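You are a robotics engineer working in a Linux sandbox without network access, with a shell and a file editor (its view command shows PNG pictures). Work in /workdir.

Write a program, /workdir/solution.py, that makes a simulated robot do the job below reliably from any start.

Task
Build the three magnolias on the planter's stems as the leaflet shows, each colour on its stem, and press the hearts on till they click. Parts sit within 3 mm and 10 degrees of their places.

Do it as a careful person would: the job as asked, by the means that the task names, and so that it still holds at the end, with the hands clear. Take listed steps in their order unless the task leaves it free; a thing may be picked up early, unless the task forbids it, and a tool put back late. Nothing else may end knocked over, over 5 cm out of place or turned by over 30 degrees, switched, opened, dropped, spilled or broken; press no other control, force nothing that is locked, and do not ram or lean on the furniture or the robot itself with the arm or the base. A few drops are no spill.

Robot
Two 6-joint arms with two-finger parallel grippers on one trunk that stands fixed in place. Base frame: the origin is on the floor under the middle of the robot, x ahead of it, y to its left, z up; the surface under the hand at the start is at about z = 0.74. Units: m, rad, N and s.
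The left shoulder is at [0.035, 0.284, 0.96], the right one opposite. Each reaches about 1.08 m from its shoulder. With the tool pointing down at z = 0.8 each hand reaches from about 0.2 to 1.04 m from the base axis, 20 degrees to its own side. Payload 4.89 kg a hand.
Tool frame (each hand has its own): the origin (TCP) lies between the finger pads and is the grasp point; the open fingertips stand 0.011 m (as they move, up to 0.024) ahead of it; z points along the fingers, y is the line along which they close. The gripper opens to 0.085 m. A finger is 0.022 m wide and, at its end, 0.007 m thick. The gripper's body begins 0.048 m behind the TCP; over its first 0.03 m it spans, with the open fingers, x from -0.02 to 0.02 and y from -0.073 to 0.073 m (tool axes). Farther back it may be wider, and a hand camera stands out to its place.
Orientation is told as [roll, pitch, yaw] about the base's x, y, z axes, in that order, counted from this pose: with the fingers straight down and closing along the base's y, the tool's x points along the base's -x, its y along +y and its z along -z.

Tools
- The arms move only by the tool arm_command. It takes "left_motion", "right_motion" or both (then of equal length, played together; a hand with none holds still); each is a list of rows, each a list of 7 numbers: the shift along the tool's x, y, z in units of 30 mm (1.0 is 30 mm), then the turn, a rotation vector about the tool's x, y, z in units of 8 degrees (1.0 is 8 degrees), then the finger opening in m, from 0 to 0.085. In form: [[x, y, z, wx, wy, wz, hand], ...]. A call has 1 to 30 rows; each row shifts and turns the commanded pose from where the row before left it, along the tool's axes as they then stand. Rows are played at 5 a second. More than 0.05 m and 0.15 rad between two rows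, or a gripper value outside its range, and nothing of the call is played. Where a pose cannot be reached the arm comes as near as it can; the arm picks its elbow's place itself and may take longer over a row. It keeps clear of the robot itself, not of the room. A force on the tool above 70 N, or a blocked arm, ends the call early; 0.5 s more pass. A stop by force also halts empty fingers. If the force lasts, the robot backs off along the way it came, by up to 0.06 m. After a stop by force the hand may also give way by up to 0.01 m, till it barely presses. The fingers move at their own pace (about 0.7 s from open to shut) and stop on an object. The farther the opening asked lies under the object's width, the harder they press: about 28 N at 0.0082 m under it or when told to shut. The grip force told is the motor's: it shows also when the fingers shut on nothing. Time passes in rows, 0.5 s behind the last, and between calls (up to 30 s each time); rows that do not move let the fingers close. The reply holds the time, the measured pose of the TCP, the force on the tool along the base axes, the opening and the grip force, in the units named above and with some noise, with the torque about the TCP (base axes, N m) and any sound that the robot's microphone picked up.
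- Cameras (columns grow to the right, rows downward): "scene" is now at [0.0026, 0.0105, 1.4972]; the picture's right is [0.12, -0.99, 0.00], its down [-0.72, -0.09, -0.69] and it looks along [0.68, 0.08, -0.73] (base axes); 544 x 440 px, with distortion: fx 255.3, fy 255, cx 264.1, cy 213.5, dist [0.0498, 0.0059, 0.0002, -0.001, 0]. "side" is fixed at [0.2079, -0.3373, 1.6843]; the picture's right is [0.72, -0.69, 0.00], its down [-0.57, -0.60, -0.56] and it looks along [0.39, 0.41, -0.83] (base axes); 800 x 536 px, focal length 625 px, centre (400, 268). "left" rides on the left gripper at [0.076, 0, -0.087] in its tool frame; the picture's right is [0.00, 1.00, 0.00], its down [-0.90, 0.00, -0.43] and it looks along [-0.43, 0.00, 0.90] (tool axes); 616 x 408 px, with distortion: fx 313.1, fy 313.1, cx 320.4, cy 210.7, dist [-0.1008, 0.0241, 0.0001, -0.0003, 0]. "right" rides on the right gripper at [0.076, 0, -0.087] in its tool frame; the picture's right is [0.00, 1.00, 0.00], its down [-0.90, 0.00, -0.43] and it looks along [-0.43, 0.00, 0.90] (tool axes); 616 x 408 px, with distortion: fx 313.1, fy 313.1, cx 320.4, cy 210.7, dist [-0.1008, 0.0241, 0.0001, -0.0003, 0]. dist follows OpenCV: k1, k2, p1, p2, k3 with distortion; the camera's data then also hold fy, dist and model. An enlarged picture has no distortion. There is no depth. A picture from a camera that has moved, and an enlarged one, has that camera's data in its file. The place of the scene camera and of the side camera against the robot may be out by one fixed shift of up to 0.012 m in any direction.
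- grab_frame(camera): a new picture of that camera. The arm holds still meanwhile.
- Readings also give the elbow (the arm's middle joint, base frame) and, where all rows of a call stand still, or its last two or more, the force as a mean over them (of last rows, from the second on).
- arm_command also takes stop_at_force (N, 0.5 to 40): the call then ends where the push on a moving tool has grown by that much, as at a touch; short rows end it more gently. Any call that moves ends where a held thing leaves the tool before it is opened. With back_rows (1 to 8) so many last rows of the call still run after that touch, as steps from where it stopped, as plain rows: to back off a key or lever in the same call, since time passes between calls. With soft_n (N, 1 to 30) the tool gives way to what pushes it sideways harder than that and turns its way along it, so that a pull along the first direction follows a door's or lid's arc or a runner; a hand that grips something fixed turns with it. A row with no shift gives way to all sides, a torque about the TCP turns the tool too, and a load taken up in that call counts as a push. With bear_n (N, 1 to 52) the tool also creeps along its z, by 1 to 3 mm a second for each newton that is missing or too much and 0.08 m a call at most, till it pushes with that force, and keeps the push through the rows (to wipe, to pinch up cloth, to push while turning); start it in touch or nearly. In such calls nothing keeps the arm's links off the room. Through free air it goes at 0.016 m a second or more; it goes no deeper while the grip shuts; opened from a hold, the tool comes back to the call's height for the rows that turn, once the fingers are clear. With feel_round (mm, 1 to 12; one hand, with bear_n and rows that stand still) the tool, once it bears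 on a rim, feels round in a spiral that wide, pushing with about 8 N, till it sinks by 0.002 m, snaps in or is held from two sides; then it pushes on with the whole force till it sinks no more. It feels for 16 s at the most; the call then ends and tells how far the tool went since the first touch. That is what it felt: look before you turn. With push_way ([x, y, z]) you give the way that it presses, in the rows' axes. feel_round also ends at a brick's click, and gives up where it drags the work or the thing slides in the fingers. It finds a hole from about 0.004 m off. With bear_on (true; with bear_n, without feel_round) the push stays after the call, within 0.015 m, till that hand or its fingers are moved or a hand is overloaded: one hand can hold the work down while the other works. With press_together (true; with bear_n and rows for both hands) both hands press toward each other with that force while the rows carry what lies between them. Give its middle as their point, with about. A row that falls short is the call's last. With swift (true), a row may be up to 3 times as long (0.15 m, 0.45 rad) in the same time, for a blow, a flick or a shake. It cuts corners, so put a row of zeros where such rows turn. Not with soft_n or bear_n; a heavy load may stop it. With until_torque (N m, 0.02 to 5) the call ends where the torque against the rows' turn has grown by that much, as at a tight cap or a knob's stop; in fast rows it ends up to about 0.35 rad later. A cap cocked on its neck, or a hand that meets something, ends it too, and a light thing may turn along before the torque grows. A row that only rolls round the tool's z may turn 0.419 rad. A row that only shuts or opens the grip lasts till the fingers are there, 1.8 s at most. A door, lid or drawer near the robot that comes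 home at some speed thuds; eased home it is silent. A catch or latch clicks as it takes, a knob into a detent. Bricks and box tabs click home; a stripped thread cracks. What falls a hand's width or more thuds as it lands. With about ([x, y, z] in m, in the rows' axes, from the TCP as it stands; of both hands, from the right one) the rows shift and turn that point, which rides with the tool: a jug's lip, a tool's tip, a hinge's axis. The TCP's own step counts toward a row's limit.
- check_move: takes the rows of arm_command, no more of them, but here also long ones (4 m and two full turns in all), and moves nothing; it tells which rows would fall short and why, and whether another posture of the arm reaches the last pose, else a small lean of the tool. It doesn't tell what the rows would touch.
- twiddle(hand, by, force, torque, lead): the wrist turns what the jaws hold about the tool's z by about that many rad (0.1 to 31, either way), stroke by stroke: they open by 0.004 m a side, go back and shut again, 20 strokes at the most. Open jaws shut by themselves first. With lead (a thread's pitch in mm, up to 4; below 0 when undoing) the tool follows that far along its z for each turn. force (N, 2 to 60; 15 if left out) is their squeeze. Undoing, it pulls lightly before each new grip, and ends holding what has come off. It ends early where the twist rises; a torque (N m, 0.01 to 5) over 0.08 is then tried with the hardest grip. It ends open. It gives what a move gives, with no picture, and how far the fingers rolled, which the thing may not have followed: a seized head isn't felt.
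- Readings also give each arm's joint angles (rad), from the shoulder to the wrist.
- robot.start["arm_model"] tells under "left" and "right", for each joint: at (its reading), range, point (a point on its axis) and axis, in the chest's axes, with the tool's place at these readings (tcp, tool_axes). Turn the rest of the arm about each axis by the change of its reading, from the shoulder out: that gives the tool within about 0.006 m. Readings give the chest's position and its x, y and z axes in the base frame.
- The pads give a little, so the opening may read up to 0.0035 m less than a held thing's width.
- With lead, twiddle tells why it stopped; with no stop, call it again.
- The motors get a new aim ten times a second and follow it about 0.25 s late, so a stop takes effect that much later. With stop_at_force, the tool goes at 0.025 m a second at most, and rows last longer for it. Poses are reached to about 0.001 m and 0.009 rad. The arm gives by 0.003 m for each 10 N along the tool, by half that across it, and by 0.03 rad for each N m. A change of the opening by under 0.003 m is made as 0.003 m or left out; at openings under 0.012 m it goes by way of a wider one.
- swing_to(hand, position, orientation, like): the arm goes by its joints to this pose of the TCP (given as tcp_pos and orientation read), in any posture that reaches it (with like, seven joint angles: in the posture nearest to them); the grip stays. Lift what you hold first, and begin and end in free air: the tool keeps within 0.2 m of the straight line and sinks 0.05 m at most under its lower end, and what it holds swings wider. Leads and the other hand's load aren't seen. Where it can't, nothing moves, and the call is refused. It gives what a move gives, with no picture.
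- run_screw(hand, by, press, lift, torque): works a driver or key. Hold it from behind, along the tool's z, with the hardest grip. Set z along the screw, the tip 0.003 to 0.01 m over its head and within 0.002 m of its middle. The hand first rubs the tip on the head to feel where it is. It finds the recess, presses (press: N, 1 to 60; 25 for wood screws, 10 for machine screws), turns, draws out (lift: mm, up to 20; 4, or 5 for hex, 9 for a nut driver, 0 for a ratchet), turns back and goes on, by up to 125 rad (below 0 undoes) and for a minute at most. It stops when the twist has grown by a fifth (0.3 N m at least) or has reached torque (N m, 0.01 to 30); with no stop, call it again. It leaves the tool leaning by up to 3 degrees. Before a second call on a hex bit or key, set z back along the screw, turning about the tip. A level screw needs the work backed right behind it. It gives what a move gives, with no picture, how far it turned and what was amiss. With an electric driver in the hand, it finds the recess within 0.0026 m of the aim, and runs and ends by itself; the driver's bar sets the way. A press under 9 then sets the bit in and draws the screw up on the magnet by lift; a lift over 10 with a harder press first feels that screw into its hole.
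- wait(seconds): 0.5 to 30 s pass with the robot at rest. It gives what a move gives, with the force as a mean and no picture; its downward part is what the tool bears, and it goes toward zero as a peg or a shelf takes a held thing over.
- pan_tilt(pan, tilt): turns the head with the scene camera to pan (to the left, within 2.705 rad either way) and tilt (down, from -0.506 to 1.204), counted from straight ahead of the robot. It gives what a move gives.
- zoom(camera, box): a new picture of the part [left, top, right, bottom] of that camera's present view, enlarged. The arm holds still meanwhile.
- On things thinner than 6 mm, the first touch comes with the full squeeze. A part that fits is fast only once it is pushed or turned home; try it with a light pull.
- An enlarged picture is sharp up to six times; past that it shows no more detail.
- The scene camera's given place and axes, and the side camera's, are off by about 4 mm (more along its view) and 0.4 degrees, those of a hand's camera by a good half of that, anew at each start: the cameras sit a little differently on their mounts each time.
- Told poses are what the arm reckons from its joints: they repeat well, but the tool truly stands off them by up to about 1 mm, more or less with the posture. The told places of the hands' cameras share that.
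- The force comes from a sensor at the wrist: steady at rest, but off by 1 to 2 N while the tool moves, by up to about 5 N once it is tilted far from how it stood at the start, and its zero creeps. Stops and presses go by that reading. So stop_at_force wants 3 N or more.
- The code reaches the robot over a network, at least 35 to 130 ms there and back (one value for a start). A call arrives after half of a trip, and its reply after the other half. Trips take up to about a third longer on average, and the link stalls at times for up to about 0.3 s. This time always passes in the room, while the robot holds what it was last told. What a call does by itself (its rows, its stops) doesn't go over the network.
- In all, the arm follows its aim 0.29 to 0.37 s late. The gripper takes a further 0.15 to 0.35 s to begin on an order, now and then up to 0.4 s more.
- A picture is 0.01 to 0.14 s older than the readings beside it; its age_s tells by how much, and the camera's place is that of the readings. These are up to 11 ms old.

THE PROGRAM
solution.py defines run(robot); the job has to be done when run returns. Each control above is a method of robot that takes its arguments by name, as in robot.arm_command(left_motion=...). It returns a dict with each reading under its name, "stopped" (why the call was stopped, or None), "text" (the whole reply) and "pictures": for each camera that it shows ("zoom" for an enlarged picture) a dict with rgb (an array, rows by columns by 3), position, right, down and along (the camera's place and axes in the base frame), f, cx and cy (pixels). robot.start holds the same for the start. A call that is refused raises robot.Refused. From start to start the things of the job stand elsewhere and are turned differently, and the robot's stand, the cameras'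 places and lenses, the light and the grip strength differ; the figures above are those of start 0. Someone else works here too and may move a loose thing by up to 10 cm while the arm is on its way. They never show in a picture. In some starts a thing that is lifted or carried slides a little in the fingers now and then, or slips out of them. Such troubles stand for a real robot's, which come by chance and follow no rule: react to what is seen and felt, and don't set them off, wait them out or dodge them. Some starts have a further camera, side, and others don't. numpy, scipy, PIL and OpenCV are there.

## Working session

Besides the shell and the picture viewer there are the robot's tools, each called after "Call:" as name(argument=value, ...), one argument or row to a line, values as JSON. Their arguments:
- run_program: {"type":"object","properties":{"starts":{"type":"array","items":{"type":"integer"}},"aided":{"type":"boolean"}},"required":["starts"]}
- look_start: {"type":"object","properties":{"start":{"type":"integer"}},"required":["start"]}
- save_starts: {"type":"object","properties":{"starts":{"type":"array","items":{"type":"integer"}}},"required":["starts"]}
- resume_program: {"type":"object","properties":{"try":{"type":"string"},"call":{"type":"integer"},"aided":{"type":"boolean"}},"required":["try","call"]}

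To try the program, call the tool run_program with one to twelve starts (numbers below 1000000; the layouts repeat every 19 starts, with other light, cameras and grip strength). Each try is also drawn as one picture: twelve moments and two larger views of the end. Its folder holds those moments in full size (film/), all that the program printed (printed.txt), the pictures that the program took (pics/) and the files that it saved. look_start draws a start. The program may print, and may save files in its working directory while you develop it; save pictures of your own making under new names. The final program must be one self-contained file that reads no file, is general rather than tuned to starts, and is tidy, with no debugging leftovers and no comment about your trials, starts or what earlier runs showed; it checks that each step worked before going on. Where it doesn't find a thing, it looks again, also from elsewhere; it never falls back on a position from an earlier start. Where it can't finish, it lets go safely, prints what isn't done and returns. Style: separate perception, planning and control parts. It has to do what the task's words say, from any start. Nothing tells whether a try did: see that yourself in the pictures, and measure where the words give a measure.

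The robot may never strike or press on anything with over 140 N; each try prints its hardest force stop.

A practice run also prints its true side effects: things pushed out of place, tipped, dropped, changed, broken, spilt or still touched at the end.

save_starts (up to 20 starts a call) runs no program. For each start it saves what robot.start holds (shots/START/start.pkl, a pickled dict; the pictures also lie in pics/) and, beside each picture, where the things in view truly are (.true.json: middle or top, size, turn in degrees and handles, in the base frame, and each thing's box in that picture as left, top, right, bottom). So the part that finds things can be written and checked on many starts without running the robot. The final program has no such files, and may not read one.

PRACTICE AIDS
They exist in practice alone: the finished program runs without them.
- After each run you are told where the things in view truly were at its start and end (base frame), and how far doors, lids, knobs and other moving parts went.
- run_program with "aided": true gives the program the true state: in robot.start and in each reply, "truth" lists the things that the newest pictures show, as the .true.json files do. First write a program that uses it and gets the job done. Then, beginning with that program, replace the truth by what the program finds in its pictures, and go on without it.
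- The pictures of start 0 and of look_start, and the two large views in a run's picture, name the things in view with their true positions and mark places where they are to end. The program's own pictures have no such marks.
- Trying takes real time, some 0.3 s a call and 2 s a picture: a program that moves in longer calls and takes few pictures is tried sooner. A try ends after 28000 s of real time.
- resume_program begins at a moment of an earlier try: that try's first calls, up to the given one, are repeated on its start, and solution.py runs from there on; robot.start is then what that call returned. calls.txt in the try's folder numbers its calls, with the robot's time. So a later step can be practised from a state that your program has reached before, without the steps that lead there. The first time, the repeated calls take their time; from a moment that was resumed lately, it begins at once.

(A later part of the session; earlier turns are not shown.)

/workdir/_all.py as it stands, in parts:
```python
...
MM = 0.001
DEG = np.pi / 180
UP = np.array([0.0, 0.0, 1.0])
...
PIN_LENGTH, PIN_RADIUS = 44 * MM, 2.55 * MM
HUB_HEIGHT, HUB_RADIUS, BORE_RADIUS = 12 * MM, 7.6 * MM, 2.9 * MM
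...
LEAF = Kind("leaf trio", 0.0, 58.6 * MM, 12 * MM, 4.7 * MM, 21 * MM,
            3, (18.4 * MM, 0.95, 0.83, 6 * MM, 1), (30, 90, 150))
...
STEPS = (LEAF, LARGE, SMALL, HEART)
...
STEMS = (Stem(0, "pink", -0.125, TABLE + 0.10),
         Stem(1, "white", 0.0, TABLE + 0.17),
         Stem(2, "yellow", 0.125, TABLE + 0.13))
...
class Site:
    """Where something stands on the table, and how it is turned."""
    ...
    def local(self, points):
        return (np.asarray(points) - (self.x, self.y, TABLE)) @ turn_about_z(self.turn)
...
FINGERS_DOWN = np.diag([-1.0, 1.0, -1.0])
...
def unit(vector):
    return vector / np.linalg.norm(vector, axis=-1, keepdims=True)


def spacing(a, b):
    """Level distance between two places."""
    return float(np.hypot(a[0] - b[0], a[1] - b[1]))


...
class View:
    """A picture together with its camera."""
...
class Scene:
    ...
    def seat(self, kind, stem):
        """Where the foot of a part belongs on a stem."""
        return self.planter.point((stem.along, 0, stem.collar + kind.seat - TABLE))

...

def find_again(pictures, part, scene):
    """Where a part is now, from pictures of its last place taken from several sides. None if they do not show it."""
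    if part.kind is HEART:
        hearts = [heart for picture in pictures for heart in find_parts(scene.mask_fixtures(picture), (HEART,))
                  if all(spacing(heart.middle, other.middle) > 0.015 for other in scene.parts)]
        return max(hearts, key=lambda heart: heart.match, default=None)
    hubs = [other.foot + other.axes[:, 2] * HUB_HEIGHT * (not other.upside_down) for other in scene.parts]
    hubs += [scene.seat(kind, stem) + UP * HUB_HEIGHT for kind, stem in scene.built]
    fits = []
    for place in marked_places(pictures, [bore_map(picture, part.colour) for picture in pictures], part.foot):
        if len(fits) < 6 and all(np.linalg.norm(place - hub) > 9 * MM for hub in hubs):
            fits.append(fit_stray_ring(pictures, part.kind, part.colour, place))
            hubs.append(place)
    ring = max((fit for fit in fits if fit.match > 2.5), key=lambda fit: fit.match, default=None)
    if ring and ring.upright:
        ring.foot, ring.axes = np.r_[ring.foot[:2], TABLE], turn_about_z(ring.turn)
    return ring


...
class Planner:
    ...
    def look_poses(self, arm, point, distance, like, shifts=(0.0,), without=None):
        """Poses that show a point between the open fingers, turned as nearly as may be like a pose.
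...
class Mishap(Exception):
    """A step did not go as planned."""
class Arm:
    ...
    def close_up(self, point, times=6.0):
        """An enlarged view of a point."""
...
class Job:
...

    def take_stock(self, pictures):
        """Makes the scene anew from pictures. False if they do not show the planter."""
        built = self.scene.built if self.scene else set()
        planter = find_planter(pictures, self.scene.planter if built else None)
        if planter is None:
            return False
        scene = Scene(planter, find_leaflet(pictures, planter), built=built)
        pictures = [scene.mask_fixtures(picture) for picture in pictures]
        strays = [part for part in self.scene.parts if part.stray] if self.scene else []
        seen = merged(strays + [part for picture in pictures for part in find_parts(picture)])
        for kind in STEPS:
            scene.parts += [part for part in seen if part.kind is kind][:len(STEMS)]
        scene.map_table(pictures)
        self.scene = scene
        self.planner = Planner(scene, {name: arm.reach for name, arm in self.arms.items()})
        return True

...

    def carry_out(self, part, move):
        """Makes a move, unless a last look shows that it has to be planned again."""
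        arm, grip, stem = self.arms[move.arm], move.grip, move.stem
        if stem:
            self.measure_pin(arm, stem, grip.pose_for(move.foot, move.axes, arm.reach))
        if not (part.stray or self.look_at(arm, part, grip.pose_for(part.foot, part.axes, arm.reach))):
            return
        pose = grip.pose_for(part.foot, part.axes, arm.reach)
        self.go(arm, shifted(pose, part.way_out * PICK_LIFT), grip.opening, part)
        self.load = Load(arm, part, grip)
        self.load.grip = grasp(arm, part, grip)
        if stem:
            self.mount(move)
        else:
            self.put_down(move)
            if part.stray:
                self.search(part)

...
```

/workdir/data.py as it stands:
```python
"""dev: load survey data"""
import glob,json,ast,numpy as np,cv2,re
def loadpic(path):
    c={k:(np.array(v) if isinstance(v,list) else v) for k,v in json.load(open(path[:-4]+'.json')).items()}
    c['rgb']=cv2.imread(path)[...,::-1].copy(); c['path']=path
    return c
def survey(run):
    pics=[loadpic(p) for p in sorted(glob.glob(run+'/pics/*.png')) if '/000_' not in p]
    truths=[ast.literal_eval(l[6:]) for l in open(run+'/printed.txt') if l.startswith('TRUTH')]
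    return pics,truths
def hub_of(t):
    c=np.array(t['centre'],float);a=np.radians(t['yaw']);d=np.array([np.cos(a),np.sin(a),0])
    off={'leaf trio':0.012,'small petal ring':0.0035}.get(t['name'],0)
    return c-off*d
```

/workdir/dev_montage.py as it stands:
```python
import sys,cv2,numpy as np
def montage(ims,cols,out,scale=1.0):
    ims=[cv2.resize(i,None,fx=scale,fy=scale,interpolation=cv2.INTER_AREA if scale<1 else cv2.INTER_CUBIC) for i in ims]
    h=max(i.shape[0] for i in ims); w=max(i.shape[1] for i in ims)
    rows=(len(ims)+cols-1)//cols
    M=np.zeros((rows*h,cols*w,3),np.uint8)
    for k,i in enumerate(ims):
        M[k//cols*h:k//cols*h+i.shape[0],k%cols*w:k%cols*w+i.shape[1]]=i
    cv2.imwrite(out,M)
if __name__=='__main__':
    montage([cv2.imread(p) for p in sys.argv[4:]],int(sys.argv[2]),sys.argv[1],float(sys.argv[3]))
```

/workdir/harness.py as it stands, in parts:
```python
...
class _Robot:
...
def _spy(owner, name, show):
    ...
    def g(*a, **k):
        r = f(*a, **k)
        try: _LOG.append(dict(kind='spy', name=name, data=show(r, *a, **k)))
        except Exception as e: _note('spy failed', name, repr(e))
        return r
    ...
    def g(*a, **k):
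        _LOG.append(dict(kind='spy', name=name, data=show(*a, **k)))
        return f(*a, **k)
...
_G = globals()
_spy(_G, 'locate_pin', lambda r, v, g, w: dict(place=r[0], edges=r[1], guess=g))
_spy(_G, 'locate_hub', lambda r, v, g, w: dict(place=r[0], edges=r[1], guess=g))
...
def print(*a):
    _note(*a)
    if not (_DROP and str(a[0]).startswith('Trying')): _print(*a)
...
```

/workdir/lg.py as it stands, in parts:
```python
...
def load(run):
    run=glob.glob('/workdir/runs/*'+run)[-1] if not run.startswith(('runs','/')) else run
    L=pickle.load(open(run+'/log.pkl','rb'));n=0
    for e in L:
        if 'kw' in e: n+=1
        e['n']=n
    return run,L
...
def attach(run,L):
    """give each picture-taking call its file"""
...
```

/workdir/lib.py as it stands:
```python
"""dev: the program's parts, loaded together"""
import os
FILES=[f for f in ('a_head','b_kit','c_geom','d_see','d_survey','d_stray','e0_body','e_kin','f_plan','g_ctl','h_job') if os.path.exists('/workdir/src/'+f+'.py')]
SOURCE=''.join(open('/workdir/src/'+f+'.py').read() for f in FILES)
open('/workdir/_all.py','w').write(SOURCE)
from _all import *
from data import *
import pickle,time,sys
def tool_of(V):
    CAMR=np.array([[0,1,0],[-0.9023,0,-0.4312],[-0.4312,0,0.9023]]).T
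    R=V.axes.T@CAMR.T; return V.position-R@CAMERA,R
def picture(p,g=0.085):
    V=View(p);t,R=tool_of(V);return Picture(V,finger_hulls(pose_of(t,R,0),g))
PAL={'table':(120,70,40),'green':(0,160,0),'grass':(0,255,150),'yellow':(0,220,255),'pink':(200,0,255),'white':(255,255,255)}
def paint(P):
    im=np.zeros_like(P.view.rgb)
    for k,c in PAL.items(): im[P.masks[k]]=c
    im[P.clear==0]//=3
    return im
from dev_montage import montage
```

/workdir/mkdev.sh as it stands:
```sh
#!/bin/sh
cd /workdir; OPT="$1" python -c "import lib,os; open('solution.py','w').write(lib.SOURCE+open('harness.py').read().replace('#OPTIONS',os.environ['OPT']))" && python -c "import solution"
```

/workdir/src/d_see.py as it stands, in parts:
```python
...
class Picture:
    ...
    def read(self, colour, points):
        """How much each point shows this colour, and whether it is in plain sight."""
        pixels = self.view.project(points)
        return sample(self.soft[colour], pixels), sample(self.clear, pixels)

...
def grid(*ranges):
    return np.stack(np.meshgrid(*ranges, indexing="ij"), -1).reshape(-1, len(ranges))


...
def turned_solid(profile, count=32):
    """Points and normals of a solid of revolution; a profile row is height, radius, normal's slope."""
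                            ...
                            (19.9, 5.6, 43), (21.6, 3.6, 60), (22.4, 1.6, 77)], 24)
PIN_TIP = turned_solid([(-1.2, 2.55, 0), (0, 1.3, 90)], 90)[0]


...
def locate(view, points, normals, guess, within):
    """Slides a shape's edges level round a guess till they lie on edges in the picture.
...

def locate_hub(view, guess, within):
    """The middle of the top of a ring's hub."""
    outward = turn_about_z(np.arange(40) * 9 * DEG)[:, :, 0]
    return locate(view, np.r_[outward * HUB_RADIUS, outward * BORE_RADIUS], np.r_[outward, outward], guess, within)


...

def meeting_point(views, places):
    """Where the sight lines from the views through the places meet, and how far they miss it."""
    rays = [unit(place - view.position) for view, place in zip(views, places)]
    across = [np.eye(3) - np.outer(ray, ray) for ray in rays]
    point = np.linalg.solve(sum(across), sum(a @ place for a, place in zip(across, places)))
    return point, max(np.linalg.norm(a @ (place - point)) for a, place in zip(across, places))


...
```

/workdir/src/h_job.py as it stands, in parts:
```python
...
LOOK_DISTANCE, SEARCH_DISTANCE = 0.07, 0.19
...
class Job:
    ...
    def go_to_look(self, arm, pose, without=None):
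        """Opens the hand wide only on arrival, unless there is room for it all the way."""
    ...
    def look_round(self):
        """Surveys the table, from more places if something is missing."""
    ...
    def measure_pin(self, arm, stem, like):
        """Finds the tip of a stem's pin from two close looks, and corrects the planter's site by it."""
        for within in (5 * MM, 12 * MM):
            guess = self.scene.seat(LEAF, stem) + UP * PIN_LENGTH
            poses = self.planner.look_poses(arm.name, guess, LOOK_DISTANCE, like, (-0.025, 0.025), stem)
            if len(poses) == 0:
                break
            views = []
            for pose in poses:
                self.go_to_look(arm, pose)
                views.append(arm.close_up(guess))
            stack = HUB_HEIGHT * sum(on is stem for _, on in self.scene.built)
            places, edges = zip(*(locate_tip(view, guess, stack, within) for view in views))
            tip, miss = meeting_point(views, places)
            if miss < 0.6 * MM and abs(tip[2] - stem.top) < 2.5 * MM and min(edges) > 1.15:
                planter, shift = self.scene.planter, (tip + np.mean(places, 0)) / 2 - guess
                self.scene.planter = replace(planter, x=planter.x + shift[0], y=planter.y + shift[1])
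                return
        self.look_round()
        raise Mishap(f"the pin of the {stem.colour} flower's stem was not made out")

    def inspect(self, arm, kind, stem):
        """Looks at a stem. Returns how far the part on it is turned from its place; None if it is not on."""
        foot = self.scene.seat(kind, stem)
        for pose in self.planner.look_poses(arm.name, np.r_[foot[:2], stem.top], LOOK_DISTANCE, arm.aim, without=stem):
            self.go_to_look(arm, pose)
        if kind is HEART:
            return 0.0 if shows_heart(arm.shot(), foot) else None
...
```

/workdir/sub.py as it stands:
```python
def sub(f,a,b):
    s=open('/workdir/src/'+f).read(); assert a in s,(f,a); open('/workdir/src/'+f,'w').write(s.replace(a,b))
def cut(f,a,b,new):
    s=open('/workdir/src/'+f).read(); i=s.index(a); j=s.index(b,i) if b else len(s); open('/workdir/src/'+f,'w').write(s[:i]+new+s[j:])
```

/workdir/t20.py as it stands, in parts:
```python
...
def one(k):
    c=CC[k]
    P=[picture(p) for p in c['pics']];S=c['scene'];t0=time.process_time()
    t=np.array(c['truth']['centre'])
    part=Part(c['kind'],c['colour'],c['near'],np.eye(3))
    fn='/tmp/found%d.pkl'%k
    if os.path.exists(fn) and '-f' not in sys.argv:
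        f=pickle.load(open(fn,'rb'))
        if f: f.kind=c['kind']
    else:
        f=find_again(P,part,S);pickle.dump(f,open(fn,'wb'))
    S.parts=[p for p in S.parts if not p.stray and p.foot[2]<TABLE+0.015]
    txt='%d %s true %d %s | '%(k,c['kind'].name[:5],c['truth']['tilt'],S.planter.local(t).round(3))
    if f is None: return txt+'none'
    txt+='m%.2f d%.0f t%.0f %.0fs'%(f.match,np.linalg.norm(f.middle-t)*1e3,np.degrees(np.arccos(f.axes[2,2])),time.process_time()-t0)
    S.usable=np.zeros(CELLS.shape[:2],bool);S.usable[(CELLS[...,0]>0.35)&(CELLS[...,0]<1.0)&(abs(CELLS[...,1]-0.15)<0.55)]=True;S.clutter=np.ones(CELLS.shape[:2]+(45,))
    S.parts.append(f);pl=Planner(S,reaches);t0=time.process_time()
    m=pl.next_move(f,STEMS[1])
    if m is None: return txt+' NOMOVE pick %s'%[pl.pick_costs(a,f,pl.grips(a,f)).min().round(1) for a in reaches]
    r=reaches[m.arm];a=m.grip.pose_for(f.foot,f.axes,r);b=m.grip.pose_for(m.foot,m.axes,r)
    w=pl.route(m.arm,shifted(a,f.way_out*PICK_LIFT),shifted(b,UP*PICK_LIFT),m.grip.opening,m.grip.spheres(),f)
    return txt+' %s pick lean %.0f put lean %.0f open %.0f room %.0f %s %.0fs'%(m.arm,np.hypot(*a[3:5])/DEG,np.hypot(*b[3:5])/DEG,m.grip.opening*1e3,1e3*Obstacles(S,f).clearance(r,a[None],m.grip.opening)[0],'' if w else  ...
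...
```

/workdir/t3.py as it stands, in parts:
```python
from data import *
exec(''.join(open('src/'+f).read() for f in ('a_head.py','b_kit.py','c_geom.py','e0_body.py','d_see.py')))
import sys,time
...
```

Call:
run_program(
  starts=[67,68,69,70,71,72],
  aided=true,
)

```text
start 67: the program ran to its end; ended at 1001 s after 512 calls; force stops 0; side effects: none; picture: runs/016_start67/film.png
truly, at the start (base frame, m): mirrored planter middle [0.86, 0.21, 0.847], turned -90.0 degrees; leaf trio middle [0.741, 0.643, 0.746], turned -80.0 degrees; large petal ring middle [0.682, -0.257, 0.751], turned 52.0 degrees; small petal ring middle [0.738, 0.245, 0.754], turned -41.0 degrees; leaf trio middle [0.829, -0.08, 0.746], turned -72.0 degrees; large petal ring middle [0.696, 0.448, 0.751], turned 11.0 degrees; small petal ring middle [0.915, -0.202, 0.754], turned -6.0 degrees; leaf trio middle [0.851, 0.453, 0.746], turned -18.0 degrees; large petal ring middle [0.92, 0.607, 0.751], turned 161.0 degrees; small petal ring middle [0.68, -0.055, 0.754], turned -58.0 degrees; flower heart middle [0.611, 0.309, 0.748], turned 46.0 degrees; flower heart middle [0.714, 0.154, 0.748], turned -22.0 degrees; flower heart middle [0.618, 0.233, 0.748], turned 89.0 degrees
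truly, at the end (base frame, m): mirrored planter middle [0.86, 0.21, 0.847], turned -90.0 degrees; leaf trio middle [0.847, 0.085, 0.876], turned 179.0 degrees; large petal ring middle [0.861, 0.335, 0.863], turned 30.0 degrees; small petal ring middle [0.802, 0.337, 0.772], turned 86.0 degrees; leaf trio middle [0.872, 0.21, 0.916], turned 2.0 degrees; large petal ring middle [0.792, 0.223, 0.772], turned -37.0 degrees; small petal ring middle [0.915, -0.202, 0.754], turned -6.0 degrees; leaf trio middle [0.867, 0.325, 0.846], turned -61.0 degrees; large petal ring middle [0.859, 0.085, 0.893], turned -128.0 degrees; small petal ring middle [0.861, 0.083, 0.908], turned -40.0 degrees; flower heart middle [0.611, 0.309, 0.748], turned 46.0 degrees; flower heart middle [0.819, 0.041, 0.748], turned 47.0 degrees; flower heart middle [0.618, 0.233, 0.748], turned 89.0 degrees
Not done: large petal ring of the white flower, small petal ring of the pink flower, small petal ring of the white flower, heart of the pink flower, heart of the white flower, heart of the yellow flower.

start 68: the program ran to its end; ended at 1142 s after 621 calls; force stops 0; side effects: magnolia heart on the floor; picture: runs/016_start68/film.png
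truly, at the start (base frame, m): mirrored planter middle [0.658, 0.111, 0.847], turned -81.0 degrees; leaf trio middle [0.592, 0.533, 0.746], turned -57.0 degrees; large petal ring middle [0.53, -0.345, 0.751], turned -153.0 degrees; small petal ring middle [0.506, 0.27, 0.754], turned 89.0 degrees; leaf trio middle [0.719, -0.167, 0.746], turned -51.0 degrees; large petal ring middle [0.518, 0.108, 0.751], turned -1.0 degrees; small petal ring middle [0.73, -0.362, 0.754], turned -133.0 degrees; leaf trio middle [0.704, 0.366, 0.746], turned 1.0 degrees; large petal ring middle [0.785, 0.514, 0.751], turned -30.0 degrees; small petal ring middle [0.516, -0.108, 0.754], turned 108.0 degrees; flower heart middle [0.766, 0.039, 0.748], turned -81.0 degrees; flower heart middle [0.48, -0.199, 0.748], turned -91.0 degrees; flower heart middle [0.438, 0.014, 0.748], turned -34.0 degrees
truly, at the end (base frame, m): mirrored planter middle [0.658, 0.111, 0.847], turned -81.0 degrees; leaf trio middle [0.686, -0.021, 0.876], turned -51.0 degrees; large petal ring middle [0.638, 0.235, 0.863], turned -81.0 degrees; small petal ring middle [0.641, 0.235, 0.878], turned 22.0 degrees; leaf trio middle [0.67, 0.113, 0.916], turned 9.0 degrees; large petal ring middle [0.658, 0.111, 0.933], turned -11.0 degrees; small petal ring middle [0.657, 0.109, 0.948], turned -114.0 degrees; leaf trio middle [0.646, 0.225, 0.846], turned -50.0 degrees; large petal ring middle [0.679, -0.013, 0.893], turned -64.0 degrees; small petal ring middle [0.678, -0.01, 0.908], turned 112.0 degrees; flower heart middle [0.639, 0.234, 0.887], turned 58.0 degrees; flower heart middle [0.658, 0.111, 0.957], turned -36.0 degrees; flower heart middle [0.281, -0.09, 0.008], turned -8.0 degrees; push-on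 candle cup middle [0.59, 0.775, 0.757], turned -90.0 degrees; drip dish middle [0.5, 0.8, 0.746], turned -90.0 degrees; taper candle middle [0.715, 0.748, 0.798], turned -90.0 degrees
Not done: heart of the yellow flower.

start 69: the program ran to its end; ended at 874 s after 489 calls; force stops 0; side effects: none; picture: runs/016_start69/film.png
truly, at the start (base frame, m): mirrored planter middle [0.767, 0.219, 0.847], turned -91.0 degrees; leaf trio middle [0.563, 0.48, 0.746], turned -80.0 degrees; large petal ring middle [0.573, -0.246, 0.751], turned 45.0 degrees; small petal ring middle [0.653, 0.076, 0.754], turned -106.0 degrees; leaf trio middle [0.76, -0.104, 0.746], turned -26.0 degrees; large petal ring middle [0.558, 0.229, 0.751], turned 83.0 degrees; small petal ring middle [0.838, -0.241, 0.754], turned -145.0 degrees; leaf trio middle [0.889, 0.442, 0.746], turned 11.0 degrees; large petal ring middle [0.791, 0.645, 0.751], turned -73.0 degrees; small petal ring middle [0.535, -0.047, 0.754], turned 176.0 degrees; flower heart middle [0.488, 0.11, 0.748], turned 74.0 degrees; flower heart middle [0.841, 0.316, 0.748], turned -140.0 degrees; flower heart middle [0.597, -0.12, 0.748], turned -143.0 degrees
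truly, at the end (base frame, m): mirrored planter middle [0.767, 0.219, 0.847], turned -91.0 degrees; leaf trio middle [0.752, 0.094, 0.876], turned 179.0 degrees; large petal ring middle [0.769, 0.344, 0.863], turned 149.0 degrees; small petal ring middle [0.77, 0.342, 0.878], turned -62.0 degrees; leaf trio middle [0.779, 0.219, 0.916], turned -1.0 degrees; large petal ring middle [0.767, 0.218, 0.933], turned 99.0 degrees; small petal ring middle [0.765, 0.217, 0.948], turned -125.0 degrees; leaf trio middle [0.775, 0.354, 0.846], turned 59.0 degrees; large petal ring middle [0.764, 0.094, 0.893], turned -131.0 degrees; small petal ring middle [0.762, 0.094, 0.908], turned 175.0 degrees; flower heart middle [0.769, 0.344, 0.887], turned -103.0 degrees; flower heart middle [0.767, 0.219, 0.957], turned 1.0 degrees; flower heart middle [0.765, 0.094, 0.917], turned 30.0 degrees
All three magnolias are built.

start 70: the program ran to its end; ended at 845 s after 478 calls; force stops 0; side effects: none; picture: runs/016_start70/film.png
truly, at the start (base frame, m): mirrored planter middle [0.726, 0.21, 0.847], turned -95.0 degrees; leaf trio middle [0.574, 0.568, 0.746], turned -123.0 degrees; large petal ring middle [0.531, -0.276, 0.751], turned -29.0 degrees; small petal ring middle [0.53, 0.254, 0.754], turned -72.0 degrees; leaf trio middle [0.83, -0.092, 0.746], turned -44.0 degrees; large petal ring middle [0.543, 0.421, 0.751], turned 1.0 degrees; small petal ring middle [0.804, -0.258, 0.754], turned -174.0 degrees; leaf trio middle [0.768, 0.451, 0.746], turned -11.0 degrees; large petal ring middle [0.733, 0.703, 0.751], turned -6.0 degrees; small petal ring middle [0.591, -0.011, 0.754], turned -29.0 degrees; flower heart middle [0.814, 0.101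, 0.748], turned -124.0 degrees; flower heart middle [0.63, 0.155, 0.748], turned -152.0 degrees; flower heart middle [0.678, -0.187, 0.748], turned 93.0 degrees
truly, at the end (base frame, m): mirrored planter middle [0.726, 0.21, 0.847], turned -95.0 degrees; leaf trio middle [0.703, 0.086, 0.876], turned 175.0 degrees; large petal ring middle [0.737, 0.334, 0.863], turned 85.0 degrees; small petal ring middle [0.738, 0.332, 0.878], turned -65.0 degrees; leaf trio middle [0.738, 0.208, 0.916], turned -5.0 degrees; large petal ring middle [0.727, 0.209, 0.933], turned -25.0 degrees; small petal ring middle [0.725, 0.207, 0.948], turned -126.0 degrees; leaf trio middle [0.741, 0.323, 0.846], turned -65.0 degrees; large petal ring middle [0.716, 0.086, 0.893], turned -71.0 degrees; small petal ring middle [0.717, 0.083, 0.908], turned -48.0 degrees; flower heart middle [0.726, 0.21, 0.957], turned 40.0 degrees; flower heart middle [0.737, 0.334, 0.887], turned 173.0 degrees; flower heart middle [0.716, 0.085, 0.917], turned 51.0 degrees
All three magnolias are built.

start 71: the program ran to its end; ended at 467 s after 263 calls; force stops 0; side effects: none; picture: runs/016_start71/film.png
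truly, at the start (base frame, m): mirrored planter middle [0.887, 0.084, 0.847], turned -94.0 degrees; leaf trio middle [0.715, 0.492, 0.746], turned -119.0 degrees; large petal ring middle [0.699, -0.222, 0.751], turned -64.0 degrees; small petal ring middle [0.757, 0.143, 0.754], turned 30.0 degrees; leaf trio middle [0.917, -0.155, 0.746], turned -17.0 degrees; large petal ring middle [0.771, 0.353, 0.751], turned -12.0 degrees; small petal ring middle [1.018, -0.331, 0.754], turned 139.0 degrees; leaf trio middle [0.948, 0.367, 0.746], turned 17.0 degrees; large petal ring middle [0.91, 0.533, 0.751], turned -41.0 degrees; small petal ring middle [0.719, -0.081, 0.754], turned -144.0 degrees; flower heart middle [0.675, 0.17, 0.748], turned -81.0 degrees; flower heart middle [0.978, 0.205, 0.748], turned -73.0 degrees; flower heart middle [0.8, -0.099, 0.748], turned -9.0 degrees
truly, at the end (base frame, m): mirrored planter middle [0.887, 0.084, 0.847], turned -94.0 degrees; leaf trio middle [0.715, 0.492, 0.746], turned -119.0 degrees; large petal ring middle [0.896, 0.209, 0.863], turned -33.0 degrees; small petal ring middle [0.898, 0.21, 0.878], turned 8.0 degrees; leaf trio middle [0.958, 0.013, 0.746], turned 107.0 degrees; large petal ring middle [0.771, 0.353, 0.751], turned -12.0 degrees; small petal ring middle [1.018, -0.331, 0.754], turned 139.0 degrees; leaf trio middle [0.902, 0.219, 0.846], turned 55.0 degrees; large petal ring middle [0.91, 0.533, 0.751], turned -41.0 degrees; small petal ring middle [0.719, -0.081, 0.754], turned -144.0 degrees; flower heart middle [0.896, 0.209, 0.887], turned 175.0 degrees; flower heart middle [0.688, 0.041, 0.748], turned 137.0 degrees; flower heart middle [0.8, -0.099, 0.748], turned -9.0 degrees
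Not done: leaf trio of the white flower, leaf trio of the yellow flower, large petal ring of the white flower, large petal ring of the yellow flower, small petal ring of the white flower, small petal ring of the yellow flower, heart of the white flower, heart of the yellow flower.

start 72: the program ran to its end; ended at 1337 s after 759 calls; force stops 0; side effects: none; picture: runs/016_start72/film.png
truly, at the start (base frame, m): mirrored planter middle [0.895, 0.102, 0.847], turned -89.0 degrees; leaf trio middle [0.688, 0.411, 0.746], turned -68.0 degrees; large petal ring middle [0.664, -0.27, 0.751], turned 69.0 degrees; small petal ring middle [0.72, 0.116, 0.754], turned 32.0 degrees; leaf trio middle [0.834, -0.214, 0.746], turned -19.0 degrees; large petal ring middle [0.638, 0.235, 0.751], turned -5.0 degrees; small petal ring middle [0.914, -0.334, 0.754], turned -98.0 degrees; leaf trio middle [0.912, 0.383, 0.746], turned -19.0 degrees; large petal ring middle [0.88, 0.528, 0.751], turned 157.0 degrees; small petal ring middle [0.642, -0.036, 0.754], turned 125.0 degrees; flower heart middle [0.756, -0.066, 0.748], turned -72.0 degrees; flower heart middle [0.808, 0.227, 0.748], turned 33.0 degrees; flower heart middle [0.752, -0.022, 0.748], turned -89.0 degrees
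truly, at the end (base frame, m): mirrored planter middle [0.895, 0.103, 0.847], turned -89.0 degrees; leaf trio middle [0.902, -0.033, 0.876], turned -59.0 degrees; large petal ring middle [0.894, 0.228, 0.863], turned 90.0 degrees; small petal ring middle [0.896, 0.229, 0.878], turned 13.0 degrees; leaf trio middle [0.908, 0.103, 0.916], turned 1.0 degrees; large petal ring middle [0.895, 0.103, 0.933], turned -20.0 degrees; small petal ring middle [0.897, 0.101, 0.948], turned -49.0 degrees; leaf trio middle [0.9, 0.217, 0.846], turned -59.0 degrees; large petal ring middle [0.88, 0.528, 0.751], turned 157.0 degrees; small petal ring middle [0.642, -0.036, 0.754], turned 125.0 degrees; flower heart middle [0.756, -0.066, 0.748], turned -72.0 degrees; flower heart middle [0.894, 0.228, 0.887], turned 132.0 degrees; flower heart middle [0.895, 0.103, 0.957], turned 130.0 degrees
Not done: large petal ring of the yellow flower, small petal ring of the yellow flower, heart of the yellow flower.
```

```bash
cd /workdir; cat > st.py <<'EOF'
"""dev: story of a run's mishaps: st.py RUN"""
from lib import *
from lg import load
for name in sys.argv[1:]:
  run,L=load(name);T=None;print('==',run[-7:]);trouble=0
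  for e in L:
    if e.get('reply',{}).get('truth'): T=e['reply']['truth'][:13]
    d=e.get('data');n=e['n']
    if e.get('name')=='carry_out':
        co=d;idx=1+int(np.argmin([np.linalg.norm(np.subtract(t['centre'],d['foot'])) for t in T[1:]]))
        if trouble>0: print(n,' move',d['arm'],d['kind'][:5],idx,'stem',d['stem'],'lean %.0f>%.0f'%(np.hypot(*d['pick'][3:5])/DEG,np.hypot(*d['put'][3:5])/DEG))
        trouble-=1
    if e.get('name')=='recover': print(n,'RECOVER',d['text'][-60:]);trouble=2
    if e.get('name')=='take_stock' and n>40: print(n,' survey',len(d['parts']))
    if e.get('name')=='find_again':
        t=T[idx];site=Site(*T[0]['centre'][:2],np.radians(T[0]['yaw']));f=d['found'];trouble=2
        s='none' if not f else 'm%.2f d%.0f t%.0f'%(f['match'],1e3*np.linalg.norm(f['foot']+f['axes'][:,2]*0.01-t['centre']),np.degrees(np.arccos(np.clip(f['axes'][2,2],-1,1))))
        print(n,' search',idx,t['name'][:5],'true',site.local(t['centre']).round(3),'t',t['tilt'],'off %.2f'%spacing(d['near'],t['centre']),'|',s)
EOF
python st.py 016_start67 016_start71 016_start72
```

```text
== start67
142 RECOVER the large petal ring is not on its stem
150  search 5 large true [-0.009 -0.063  0.037] t 56 off 0.06 | none
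164  survey 7
178  survey 7
192  survey 7
206  survey 7
206  move left large 8 stem 2 lean 0>0
219 RECOVER he left arm was stopped: the held thing left the tool (test)
229  search 8 large true [-0.212  0.014  0.011] t 0 off 0.07 | m3.61 d3 t0
229  move left large 8 stem None lean 26>26
241  move left large 8 stem 2 lean 0>0
263 RECOVER no way to take the small petal ring was found
271  search 8 large true [ 0.125 -0.001  0.153] t 0 off 0.15 | m3.60 d202 t133
271  move right small 3 stem None lean 54>67
276 RECOVER the fingers did not get hold of the small petal ring
286  search 3 small true [-0.034 -0.078  0.032] t 129 off 0.02 | m3.68 d4 t130
286  move left small 3 stem None lean 50>60
303  search 3 small true [ 0.122 -0.234  0.014] t 0 off 0.02 | m4.57 d6 t0
303  move left small 3 stem 0 lean 0>0
321 RECOVER the small petal ring is not on its stem
329  search 3 small true [-0.127 -0.058  0.032] t 72 off 0.06 | none
343  survey 6
357  survey 6
371  survey 6
385  survey 6
385  move left small 9 stem 2 lean 0>0
407  move left heart 11 stem None lean 0>0
416 RECOVER he left arm was stopped: the held thing left the tool (test)
426  search 11 flowe true [ 0.109 -0.227  0.008] t 90 off 0.02 | m0.91 d2 t90
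426  move right heart 11 stem None lean 38>52
441  move left heart 11 stem 2 lean 0>0
456 RECOVER he left arm was stopped: the held thing left the tool (test)
466  search 11 flowe true [ 0.169 -0.041  0.008] t 90 off 0.08 | m0.83 d2 t90
466  move right heart 11 stem None lean 40>40
471  move right heart 11 stem None lean 40>40
== start71
89 RECOVER the leaf trio is not on its stem
98  search 4 leaf  true [0.066 0.076 0.006] t 180 off 0.10 | m2.68 d12 t179
98 RECOVER no way to take the leaf trio was found
106  search 4 leaf  true [0.066 0.076 0.006] t 180 off 0.01 | m3.52 d12 t178
106 RECOVER no way to take the leaf trio was found
114  search 4 leaf  true [0.066 0.076 0.006] t 180 off 0.01 | m3.53 d12 t179
128  survey 11
128 RECOVER no way to take the leaf trio was found
136  search 4 leaf  true [0.066 0.076 0.006] t 180 off 0.01 | m3.51 d12 t178
136 RECOVER no way to take the leaf trio was found
144  search 4 leaf  true [0.066 0.076 0.006] t 180 off 0.01 | m3.51 d12 t179
144 RECOVER no way to take the leaf trio was found
152  search 4 leaf  true [0.066 0.076 0.006] t 180 off 0.01 | m3.51 d12 t179
152 RECOVER no way to take the leaf trio was found
160  search 4 leaf  true [0.066 0.076 0.006] t 180 off 0.01 | m3.51 d13 t179
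174  survey 11
174 RECOVER no way to take the leaf trio was found
182  search 4 leaf  true [0.066 0.076 0.006] t 180 off 0.01 | m3.50 d12 t178
182  move left large 2 stem 0 lean 0>0
205  move left small 3 stem 0 lean 0>0
== start72
178  survey 7
178 RECOVER the pin of the yellow flower's stem was not made out
178  move left large 8 stem 2 lean 18>18
200  survey 7
200 RECOVER the pin of the yellow flower's stem was not made out
200  move left large 8 stem 2 lean 18>18
223  survey 7
223 RECOVER the pin of the yellow flower's stem was not made out
237  survey 7
237  move left large 8 stem 2 lean 18>18
259  survey 7
259 RECOVER the pin of the yellow flower's stem was not made out
259  move left large 8 stem 2 lean 18>18
281  survey 7
281 RECOVER the pin of the yellow flower's stem was not made out
281  move left large 8 stem 2 lean 18>18
303  survey 7
303 RECOVER the pin of the yellow flower's stem was not made out
317  survey 7
317  move left large 8 stem 2 lean 18>18
339  survey 7
339 RECOVER the pin of the yellow flower's stem was not made out
339  move left large 8 stem 2 lean 18>18
361  survey 7
361 RECOVER the pin of the yellow flower's stem was not made out
361  move left large 8 stem 2 lean 18>18
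383  survey 7
383 RECOVER the pin of the yellow flower's stem was not made out
397  survey 7
397  move left large 8 stem 2 lean 18>18
419  survey 7
419 RECOVER the pin of the yellow flower's stem was not made out
419  move left large 8 stem 2 lean 18>18
441  survey 7
441 RECOVER the pin of the yellow flower's stem was not made out
441  move left large 8 stem 2 lean 18>18
463  survey 7
463 RECOVER the pin of the yellow flower's stem was not made out
477  survey 7
477  move left large 8 stem 2 lean 18>18
499  survey 7
499 RECOVER the pin of the yellow flower's stem was not made out
499  move left large 8 stem 2 lean 18>18
521  survey 7
521 RECOVER the pin of the yellow flower's stem was not made out
521  move left small 3 stem 0 lean 0>0
545  move right small 6 stem None lean 0>0
651 RECOVER e right arm was stopped: the held thing left the tool (test)
663  search 12 flowe true [ 0.042 -0.216  0.008] t 90 off 0.03 | m0.92 d0 t90
663  move left heart 12 stem None lean 52>38
675  move left heart 12 stem 1 lean 6>6
688 RECOVER he left arm was stopped: the held thing left the tool (test)
698  search 12 flowe true [-0.003 -0.148  0.011] t 0 off 0.04 | m0.95 d1 t0
698  move left heart 12 stem 1 lean 6>6
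711 RECOVER he left arm was stopped: the held thing left the tool (test)
721  search 12 flowe true [-0.015 -0.116  0.011] t 0 off 0.02 | m0.95 d1 t0
736  survey 5
736  move left heart 12 stem 1 lean 10>10
```

```bash
cd /workdir && python lg.py 016_start72 155 166 | cut -c1-220; cat pm.py; python pm.py 4 0.65 016_start72 $(python lg.py 016_start72 155 166 | grep close_up | cut -d' ' -f1)
```

```text
155 t=0 carry_out.measure_pin.close_up
156 t=267 move_alone.travel.play l3 [0.874, -0.0469, 0.9809] F[0.1, 1.0, -0.6] g0.0853
157 t=0 carry_out.measure_pin.close_up
     *locate_hub place=[ 0.8996 -0.0196  0.882 ] edges=0.6531 guess=[ 0.8961 -0.0221  0.882 ]
     *locate_pin place=[ 0.8992 -0.0177  0.914 ] edges=0.6534 guess=[ 0.8996 -0.0196  0.914 ]
     *locate_hub place=[ 0.9015 -0.021   0.882 ] edges=0.7152 guess=[ 0.8961 -0.0221  0.882 ]
     *locate_pin place=[ 0.9024 -0.023   0.914 ] edges=1.221 guess=[ 0.9015 -0.021   0.914 ]
     *meeting_point tip=[ 0.9042 -0.0203  0.9104] miss=0.0006729
158 t=269 move_alone.travel.play l3 [0.8743, 0.0026, 0.9805] F[0.2, -0.4, -0.7] g0.0853
159 t=0 carry_out.measure_pin.close_up
160 t=270 move_alone.travel.play l3 [0.8737, -0.047, 0.9805] F[0.4, 0.6, -0.6] g0.0853
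161 t=0 carry_out.measure_pin.close_up
     *locate_hub place=[ 0.9077 -0.0242  0.882 ] edges=0.8947 guess=[ 0.8961 -0.0221  0.882 ]
     *locate_pin place=[ 0.9062 -0.0237  0.914 ] edges=0.244 guess=[ 0.9077 -0.0242  0.914 ]
     *locate_hub place=[ 0.9084 -0.0194  0.882 ] edges=0.8288 guess=[ 0.8961 -0.0221  0.882 ]
     *locate_pin place=[ 0.908  -0.0204  0.914 ] edges=1.067 guess=[ 0.9084 -0.0194  0.914 ]
     *meeting_point tip=[ 0.8963 -0.0219  0.9252] miss=0.0001733
162 t=275 move_alone.travel.play l18 [0.4482, 0.5684, 1.0992] F[0.8, 0.6, 0.6] g0.0853
163 t=276 move_alone.travel.play l2 [0.4503, 0.571, 1.1006] F[0.4, 1.2, 0.7] g0.0853
164 t=278 move_alone.travel.play r10 [0.5199, -0.18, 1.0994] F[-0.1, 0.5, -0.6] g0.0853
165 t=0 look_round.survey.shot
166 t=281 move_alone.travel.play r8 [0.7901, -0.1808, 1.0976] F[0.0, 0.4, -0.5] g0.0853
"""dev: montage of pictures by call number: pm.py RUN cols scale n n n (suffix p = painted masks)"""
from lib import *
from lg import load,attach
ims=[]
run=None
for a in sys.argv[3:]:
    if 'start' in a: run,L=load(a);P=attach(run,L);continue
    p=loadpic(P[int(a.rstrip('p'))]['file'])
    if a.endswith('p'):
        pic=picture(p) if 'zoom' not in p['path'] else Picture(View(p),[])
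        im=paint(pic); im[pic.masks['dome']]=(0,120,0); im[pic.masks['cup']]=(0,140,255)
    else: im=p['rgb'][...,::-1]
    ims.append(cv2.putText(cv2.resize(np.ascontiguousarray(im),(616,408)),a,(5,20),0,0.7,(0,0,255),2))
montage(ims,int(sys.argv[1]),'v/a.png',float(sys.argv[2]))
```

View /workdir/v/a.png

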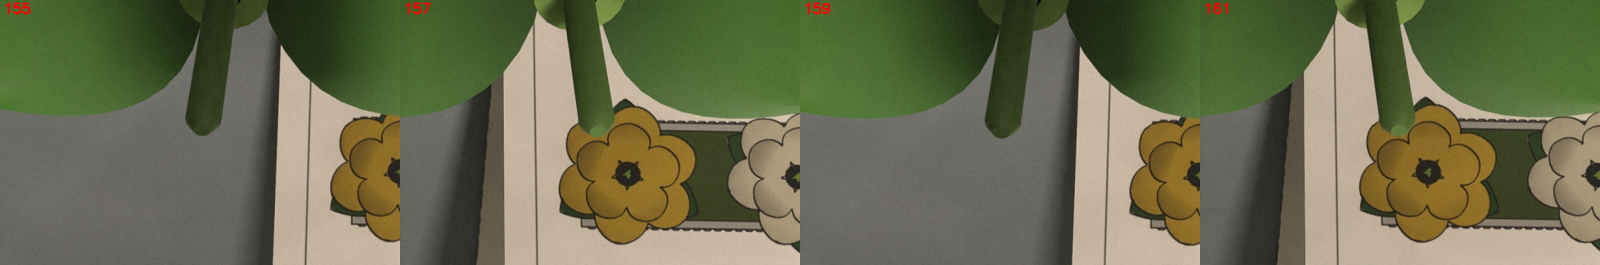

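```bash
cd /workdir && cp -r src src_v3 && python - <<'EOF'
from sub import *
cut('d_see.py','def locate_hub(view','def meeting_point','''def pin_shape(view, tip):
    """The outline of a pin's upper end as the view shows it: points, counted from the tip, and normals."""
    ray = unit(tip - view.position)
    side = unit(np.cross(ray, UP))
    angles = np.linspace(-80, 80, 25) * DEG
    round_tip = np.outer(np.cos(angles), np.cross(side, ray)) + np.outer(np.sin(angles), side)
    way, depth = grid([-1, 1], np.linspace(1.5, 7, 12) * MM).T
    flanks = np.outer(way, side)
    points = np.r_[PIN_TIP[np.argmax(PIN_TIP @ round_tip.T, 0)], flanks * PIN_RADIUS - np.outer(depth, UP)]
    return points, np.r_[round_tip, flanks]


def locate_hub(view, guess, within):
    """The middle of the top of a ring's hub."""
    return locate(view, *HUB_FACE, guess, within)


def locate_tip(view, guess, stack, within):
    """The tip of a pin that has a stack of hubs, so high, on it.

    The top hub helps to find it, and stands in for a pin that is short or hard to see.
    """
    points, normals = pin_shape(view, guess)
    if stack == 0:
        return locate(view, points, normals, guess, within)
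    bare = UP * (PIN_LENGTH - stack)
    rough, _ = locate(view, np.r_[points, HUB_FACE[0] - bare], np.r_[normals, HUB_FACE[1]], guess, within)
    hub, hub_edges = locate_hub(view, rough - bare, 1.5 * MM)
    pin, pin_edges = locate(view, points, normals, rough, 1.5 * MM)
    plain = bare[2] > HUB_HEIGHT and pin_edges > 1.3 and (spacing(pin, hub) < 1.4 * MM or hub_edges < PLAIN_EDGES)
    return (pin, pin_edges) if plain else (hub + bare, hub_edges)


''')
sub('d_see.py','''PIN_TIP = turned_solid([(-1.2, 2.55, 0), (0, 1.3, 90)], 90)[0]
''','''HUB_FACE = turned_solid([(0, HUB_RADIUS / MM, 0), (0, BORE_RADIUS / MM, 0)], 40)
PIN_TIP = turned_solid([(-1.2, PIN_RADIUS / MM, 0), (0, 1.3, 90)], 90)[0]
PLAIN_EDGES = 1.15      # how strong the edges of a pin or a hub are at least, when it is really there
''')
cut('h_job.py','        for within in (5 * MM, 12 * MM):','        self.look_round()\n        raise Mishap(f"the pin','''        stack = HUB_HEIGHT * sum(on is stem for _, on in self.scene.built)
        for turn, within, times in ((0, 5 * MM, 6), (40, 12 * MM, 4), (-40, 12 * MM, 4)):
            guess, views = self.scene.seat(LEAF, stem) + UP * PIN_LENGTH, []
            turned = np.r_[like[:5], like[5] + turn * DEG]
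            for pose in self.planner.look_poses(arm.name, guess, LOOK_DISTANCE, turned, (-0.025, 0.025), stem):
                self.go_to_look(arm, pose)
                views.append(arm.close_up(guess - UP * (PIN_LENGTH - stack) / 3, times))
            if not views:
                continue
            places, edges = zip(*(locate_tip(view, guess, stack, within) for view in views))
            tip, miss = meeting_point(views, places)
            if miss < 0.6 * MM and abs(tip[2] - stem.top) < 2.5 * MM and min(edges) > PLAIN_EDGES:
                planter, shift = self.scene.planter, (tip + np.mean(places, 0)) / 2 - guess
                self.scene.planter = replace(planter, x=planter.x + shift[0], y=planter.y + shift[1])
                return
''')
s=open('harness.py').read().replace("_spy(_G, 'locate_pin', lambda r, v, g, w: dict(place=r[0], edges=r[1], guess=g))","_spy(_G, 'locate_tip', lambda r, v, g, s, w: dict(place=r[0], edges=r[1], guess=g, stack=s))")
open('harness.py','w').write(s)
EOF
cat > t21.py <<'EOF'
"""dev: new locate_tip on recorded views"""
from lib import *
from lg import load,attach
import glob
from multiprocessing import Pool
def one(run):
    run,L=load(run);attach(run,L);err={'left':np.zeros(3),'right':np.zeros(3)};last={};out=[];views=[];built={}
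    for e in L:
        if e['kind']=='arm_command': arm='left' if 'left_motion' in e['kw'] else 'right';last[arm]=e['reply']
        if e.get('name')=='camera_error' and e['data']['misfit']<0.4e-3: err[arm]=err[arm]+e['data']['error']
        if e.get('name')=='carry_out': co=e['data']
        if e['kind']=='zoom' and 'measure_pin' in e['stack']:
            R=Rotation.from_euler('xyz',last[arm][arm+'_orientation']).as_matrix()@FINGERS_DOWN
            views.append(View(loadpic(e['file']),R@err[arm]));g=None
        if e.get('name') in('locate_pin','locate_hub') and views and g is None: g=np.r_[e['data']['guess'][:2],STEMS[co['stem']].top]
        if e.get('name')=='meeting_point':
            stack=[k for k in STEPS if k.name==co['kind']][0].seat
            pl,ed=zip(*(locate_tip(v,g,stack,5*MM) for v in views));tip,miss=meeting_point(views,pl)
            ok=miss<0.6*MM and abs(tip[2]-g[2])<2.5*MM and min(ed)>PLAIN_EDGES
            d=np.linalg.norm(tip-e['data']['tip'])
            out.append((run[-11:],e['n'],stack,ok,d*1e3,miss*1e3,(tip[2]-g[2])*1e3,min(ed)));views=[]
    return out
if __name__=='__main__':
    cv2.setNumThreads(1)
    R=sum(Pool(2).map(one,sorted(sum((glob.glob('/workdir/runs/'+a) for a in sys.argv[1:]),[])),1),[])
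    print(len(R),'ok',sum(r[3] for r in R))
    for r in R:
        if not r[3] or r[4]>0.4: print('%s %d stack %.3f %s d %.2f miss %.2f dz %.2f edges %.2f'%r)
    print(np.percentile([r[7] for r in R],[0,1,5,25,50]))
EOF
timeout 570 python t21.py '013*' '014*' '015*' '016*' | awk '!/start72/ || c++<3'
```

```text
481 ok 461
013_start44 150 stack 0.012 True d 1.39 miss 0.10 dz -1.14 edges 1.45
013_start44 154 stack 0.012 True d 1.27 miss 0.05 dz -2.27 edges 1.44
013_start44 172 stack 0.012 True d 1.28 miss 0.11 dz -0.83 edges 1.40
013_start44 176 stack 0.012 True d 0.84 miss 0.16 dz -0.43 edges 1.42
013_start44 267 stack 0.024 False d 0.02 miss 0.11 dz -3.55 edges 2.18
013_start46 73 stack 0.000 False d 0.00 miss 0.08 dz -3.70 edges 2.77
014_start52 490 stack 0.012 True d 8.61 miss 0.22 dz -0.69 edges 2.25
014_start52 494 stack 0.012 True d 20.52 miss 0.02 dz -1.31 edges 2.24
014_start52 512 stack 0.012 True d 7.82 miss 0.07 dz -0.24 edges 2.26
014_start52 516 stack 0.012 True d 8.94 miss 0.18 dz -0.79 edges 2.22
014_start52 535 stack 0.012 True d 7.64 miss 0.21 dz -0.61 edges 2.25
014_start52 539 stack 0.012 True d 12.78 miss 0.03 dz 0.04 edges 2.26
014_start52 571 stack 0.012 True d 8.84 miss 0.19 dz -1.14 edges 2.25
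014_start52 575 stack 0.012 True d 13.71 miss 0.06 dz -0.79 edges 2.26
014_start52 593 stack 0.012 True d 8.01 miss 0.10 dz -0.79 edges 2.24
014_start52 597 stack 0.012 True d 30.15 miss 0.09 dz -0.80 edges 2.24
014_start52 615 stack 0.012 True d 8.38 miss 0.03 dz -0.24 edges 2.25
014_start52 619 stack 0.012 True d 29.55 miss 0.23 dz -0.82 edges 2.24
014_start52 651 stack 0.012 True d 8.20 miss 0.18 dz -0.81 edges 2.26
014_start52 655 stack 0.012 True d 8.72 miss 0.01 dz -0.87 edges 2.24
014_start52 673 stack 0.012 True d 7.67 miss 0.08 dz -0.74 edges 2.23
014_start52 677 stack 0.012 True d 29.60 miss 0.00 dz -0.15 edges 2.25
014_start52 697 stack 0.012 True d 8.42 miss 0.19 dz -0.31 edges 2.19
014_start52 701 stack 0.012 True d 19.99 miss 0.07 dz -0.07 edges 2.23
014_start52 733 stack 0.012 True d 7.81 miss 0.16 dz -0.53 edges 2.24
014_start52 737 stack 0.012 True d 29.34 miss 0.31 dz -0.93 edges 2.22
014_start52 755 stack 0.012 True d 8.07 miss 0.25 dz -0.49 edges 2.25
014_start52 759 stack 0.012 True d 7.21 miss 0.10 dz -0.69 edges 2.25
014_start52 777 stack 0.012 True d 7.55 miss 0.26 dz 0.37 edges 2.24
014_start52 781 stack 0.012 True d 7.02 miss 0.10 dz -0.78 edges 2.26
014_start52 813 stack 0.012 True d 7.39 miss 0.04 dz -0.91 edges 2.23
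014_start52 817 stack 0.012 True d 7.07 miss 0.04 dz -0.59 edges 2.26
014_start52 835 stack 0.012 True d 7.82 miss 0.28 dz -0.79 edges 2.25
014_start52 839 stack 0.012 True d 30.36 miss 0.23 dz -1.20 edges 2.24
014_start54 134 stack 0.012 False d 0.10 miss 0.64 dz -0.89 edges 1.22
014_start54 138 stack 0.012 False d 0.05 miss 0.63 dz 0.33 edges 1.22
014_start54 342 stack 0.024 False d 0.08 miss 0.03 dz -2.93 edges 2.16
014_start55 477 stack 0.024 False d 0.01 miss 0.69 dz 0.30 edges 2.76
014_start55 856 stack 0.036 False d 0.03 miss 0.03 dz 2.97 edges 1.94
014_start56 348 stack 0.024 False d 0.03 miss 0.19 dz -2.50 edges 2.46
014_start58 50 stack 0.000 False d 0.00 miss 0.09 dz -2.90 edges 2.53
014_start59 465 stack 0.000 False d 0.00 miss 0.19 dz -2.59 edges 2.68
015_start60 107 stack 0.012 True d 0.43 miss 0.06 dz -1.09 edges 1.49
015_start62 38 stack 0.000 False d 0.00 miss 0.09 dz -2.68 edges 2.27
015_start62 65 stack 0.000 False d 0.00 miss 0.04 dz -2.83 edges 2.52
015_start62 69 stack 0.000 False d 0.01 miss 0.10 dz -3.35 edges 2.44
015_start66 76 stack 0.000 False d 0.00 miss 0.06 dz -3.74 edges 2.67
016_start67 245 stack 0.012 True d 0.48 miss 0.14 dz 1.10 edges 2.14
016_start68 97 stack 0.000 False d 0.00 miss 0.03 dz -2.79 edges 2.67
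016_start68 101 stack 0.000 False d 0.05 miss 0.06 dz -2.76 edges 2.68
016_start68 323 stack 0.024 False d 0.00 miss 0.31 dz -2.58 edges 2.47
016_start70 50 stack 0.000 False d 0.00 miss 0.19 dz -2.52 edges 2.35
016_start70 74 stack 0.000 False d 0.00 miss 0.10 dz -2.73 edges 2.73
016_start70 319 stack 0.024 False d 0.01 miss 0.04 dz -3.08 edges 2.78
016_start72 157 stack 0.012 True d 9.12 miss 0.07 dz -0.58 edges 2.60
016_start72 161 stack 0.012 True d 11.98 miss 0.06 dz -0.77 edges 2.58
016_start72 182 stack 0.012 True d 26.63 miss 0.08 dz -0.73 edges 2.63
[1.2152 1.3781 1.5508 2.1308 2.418 ]
```

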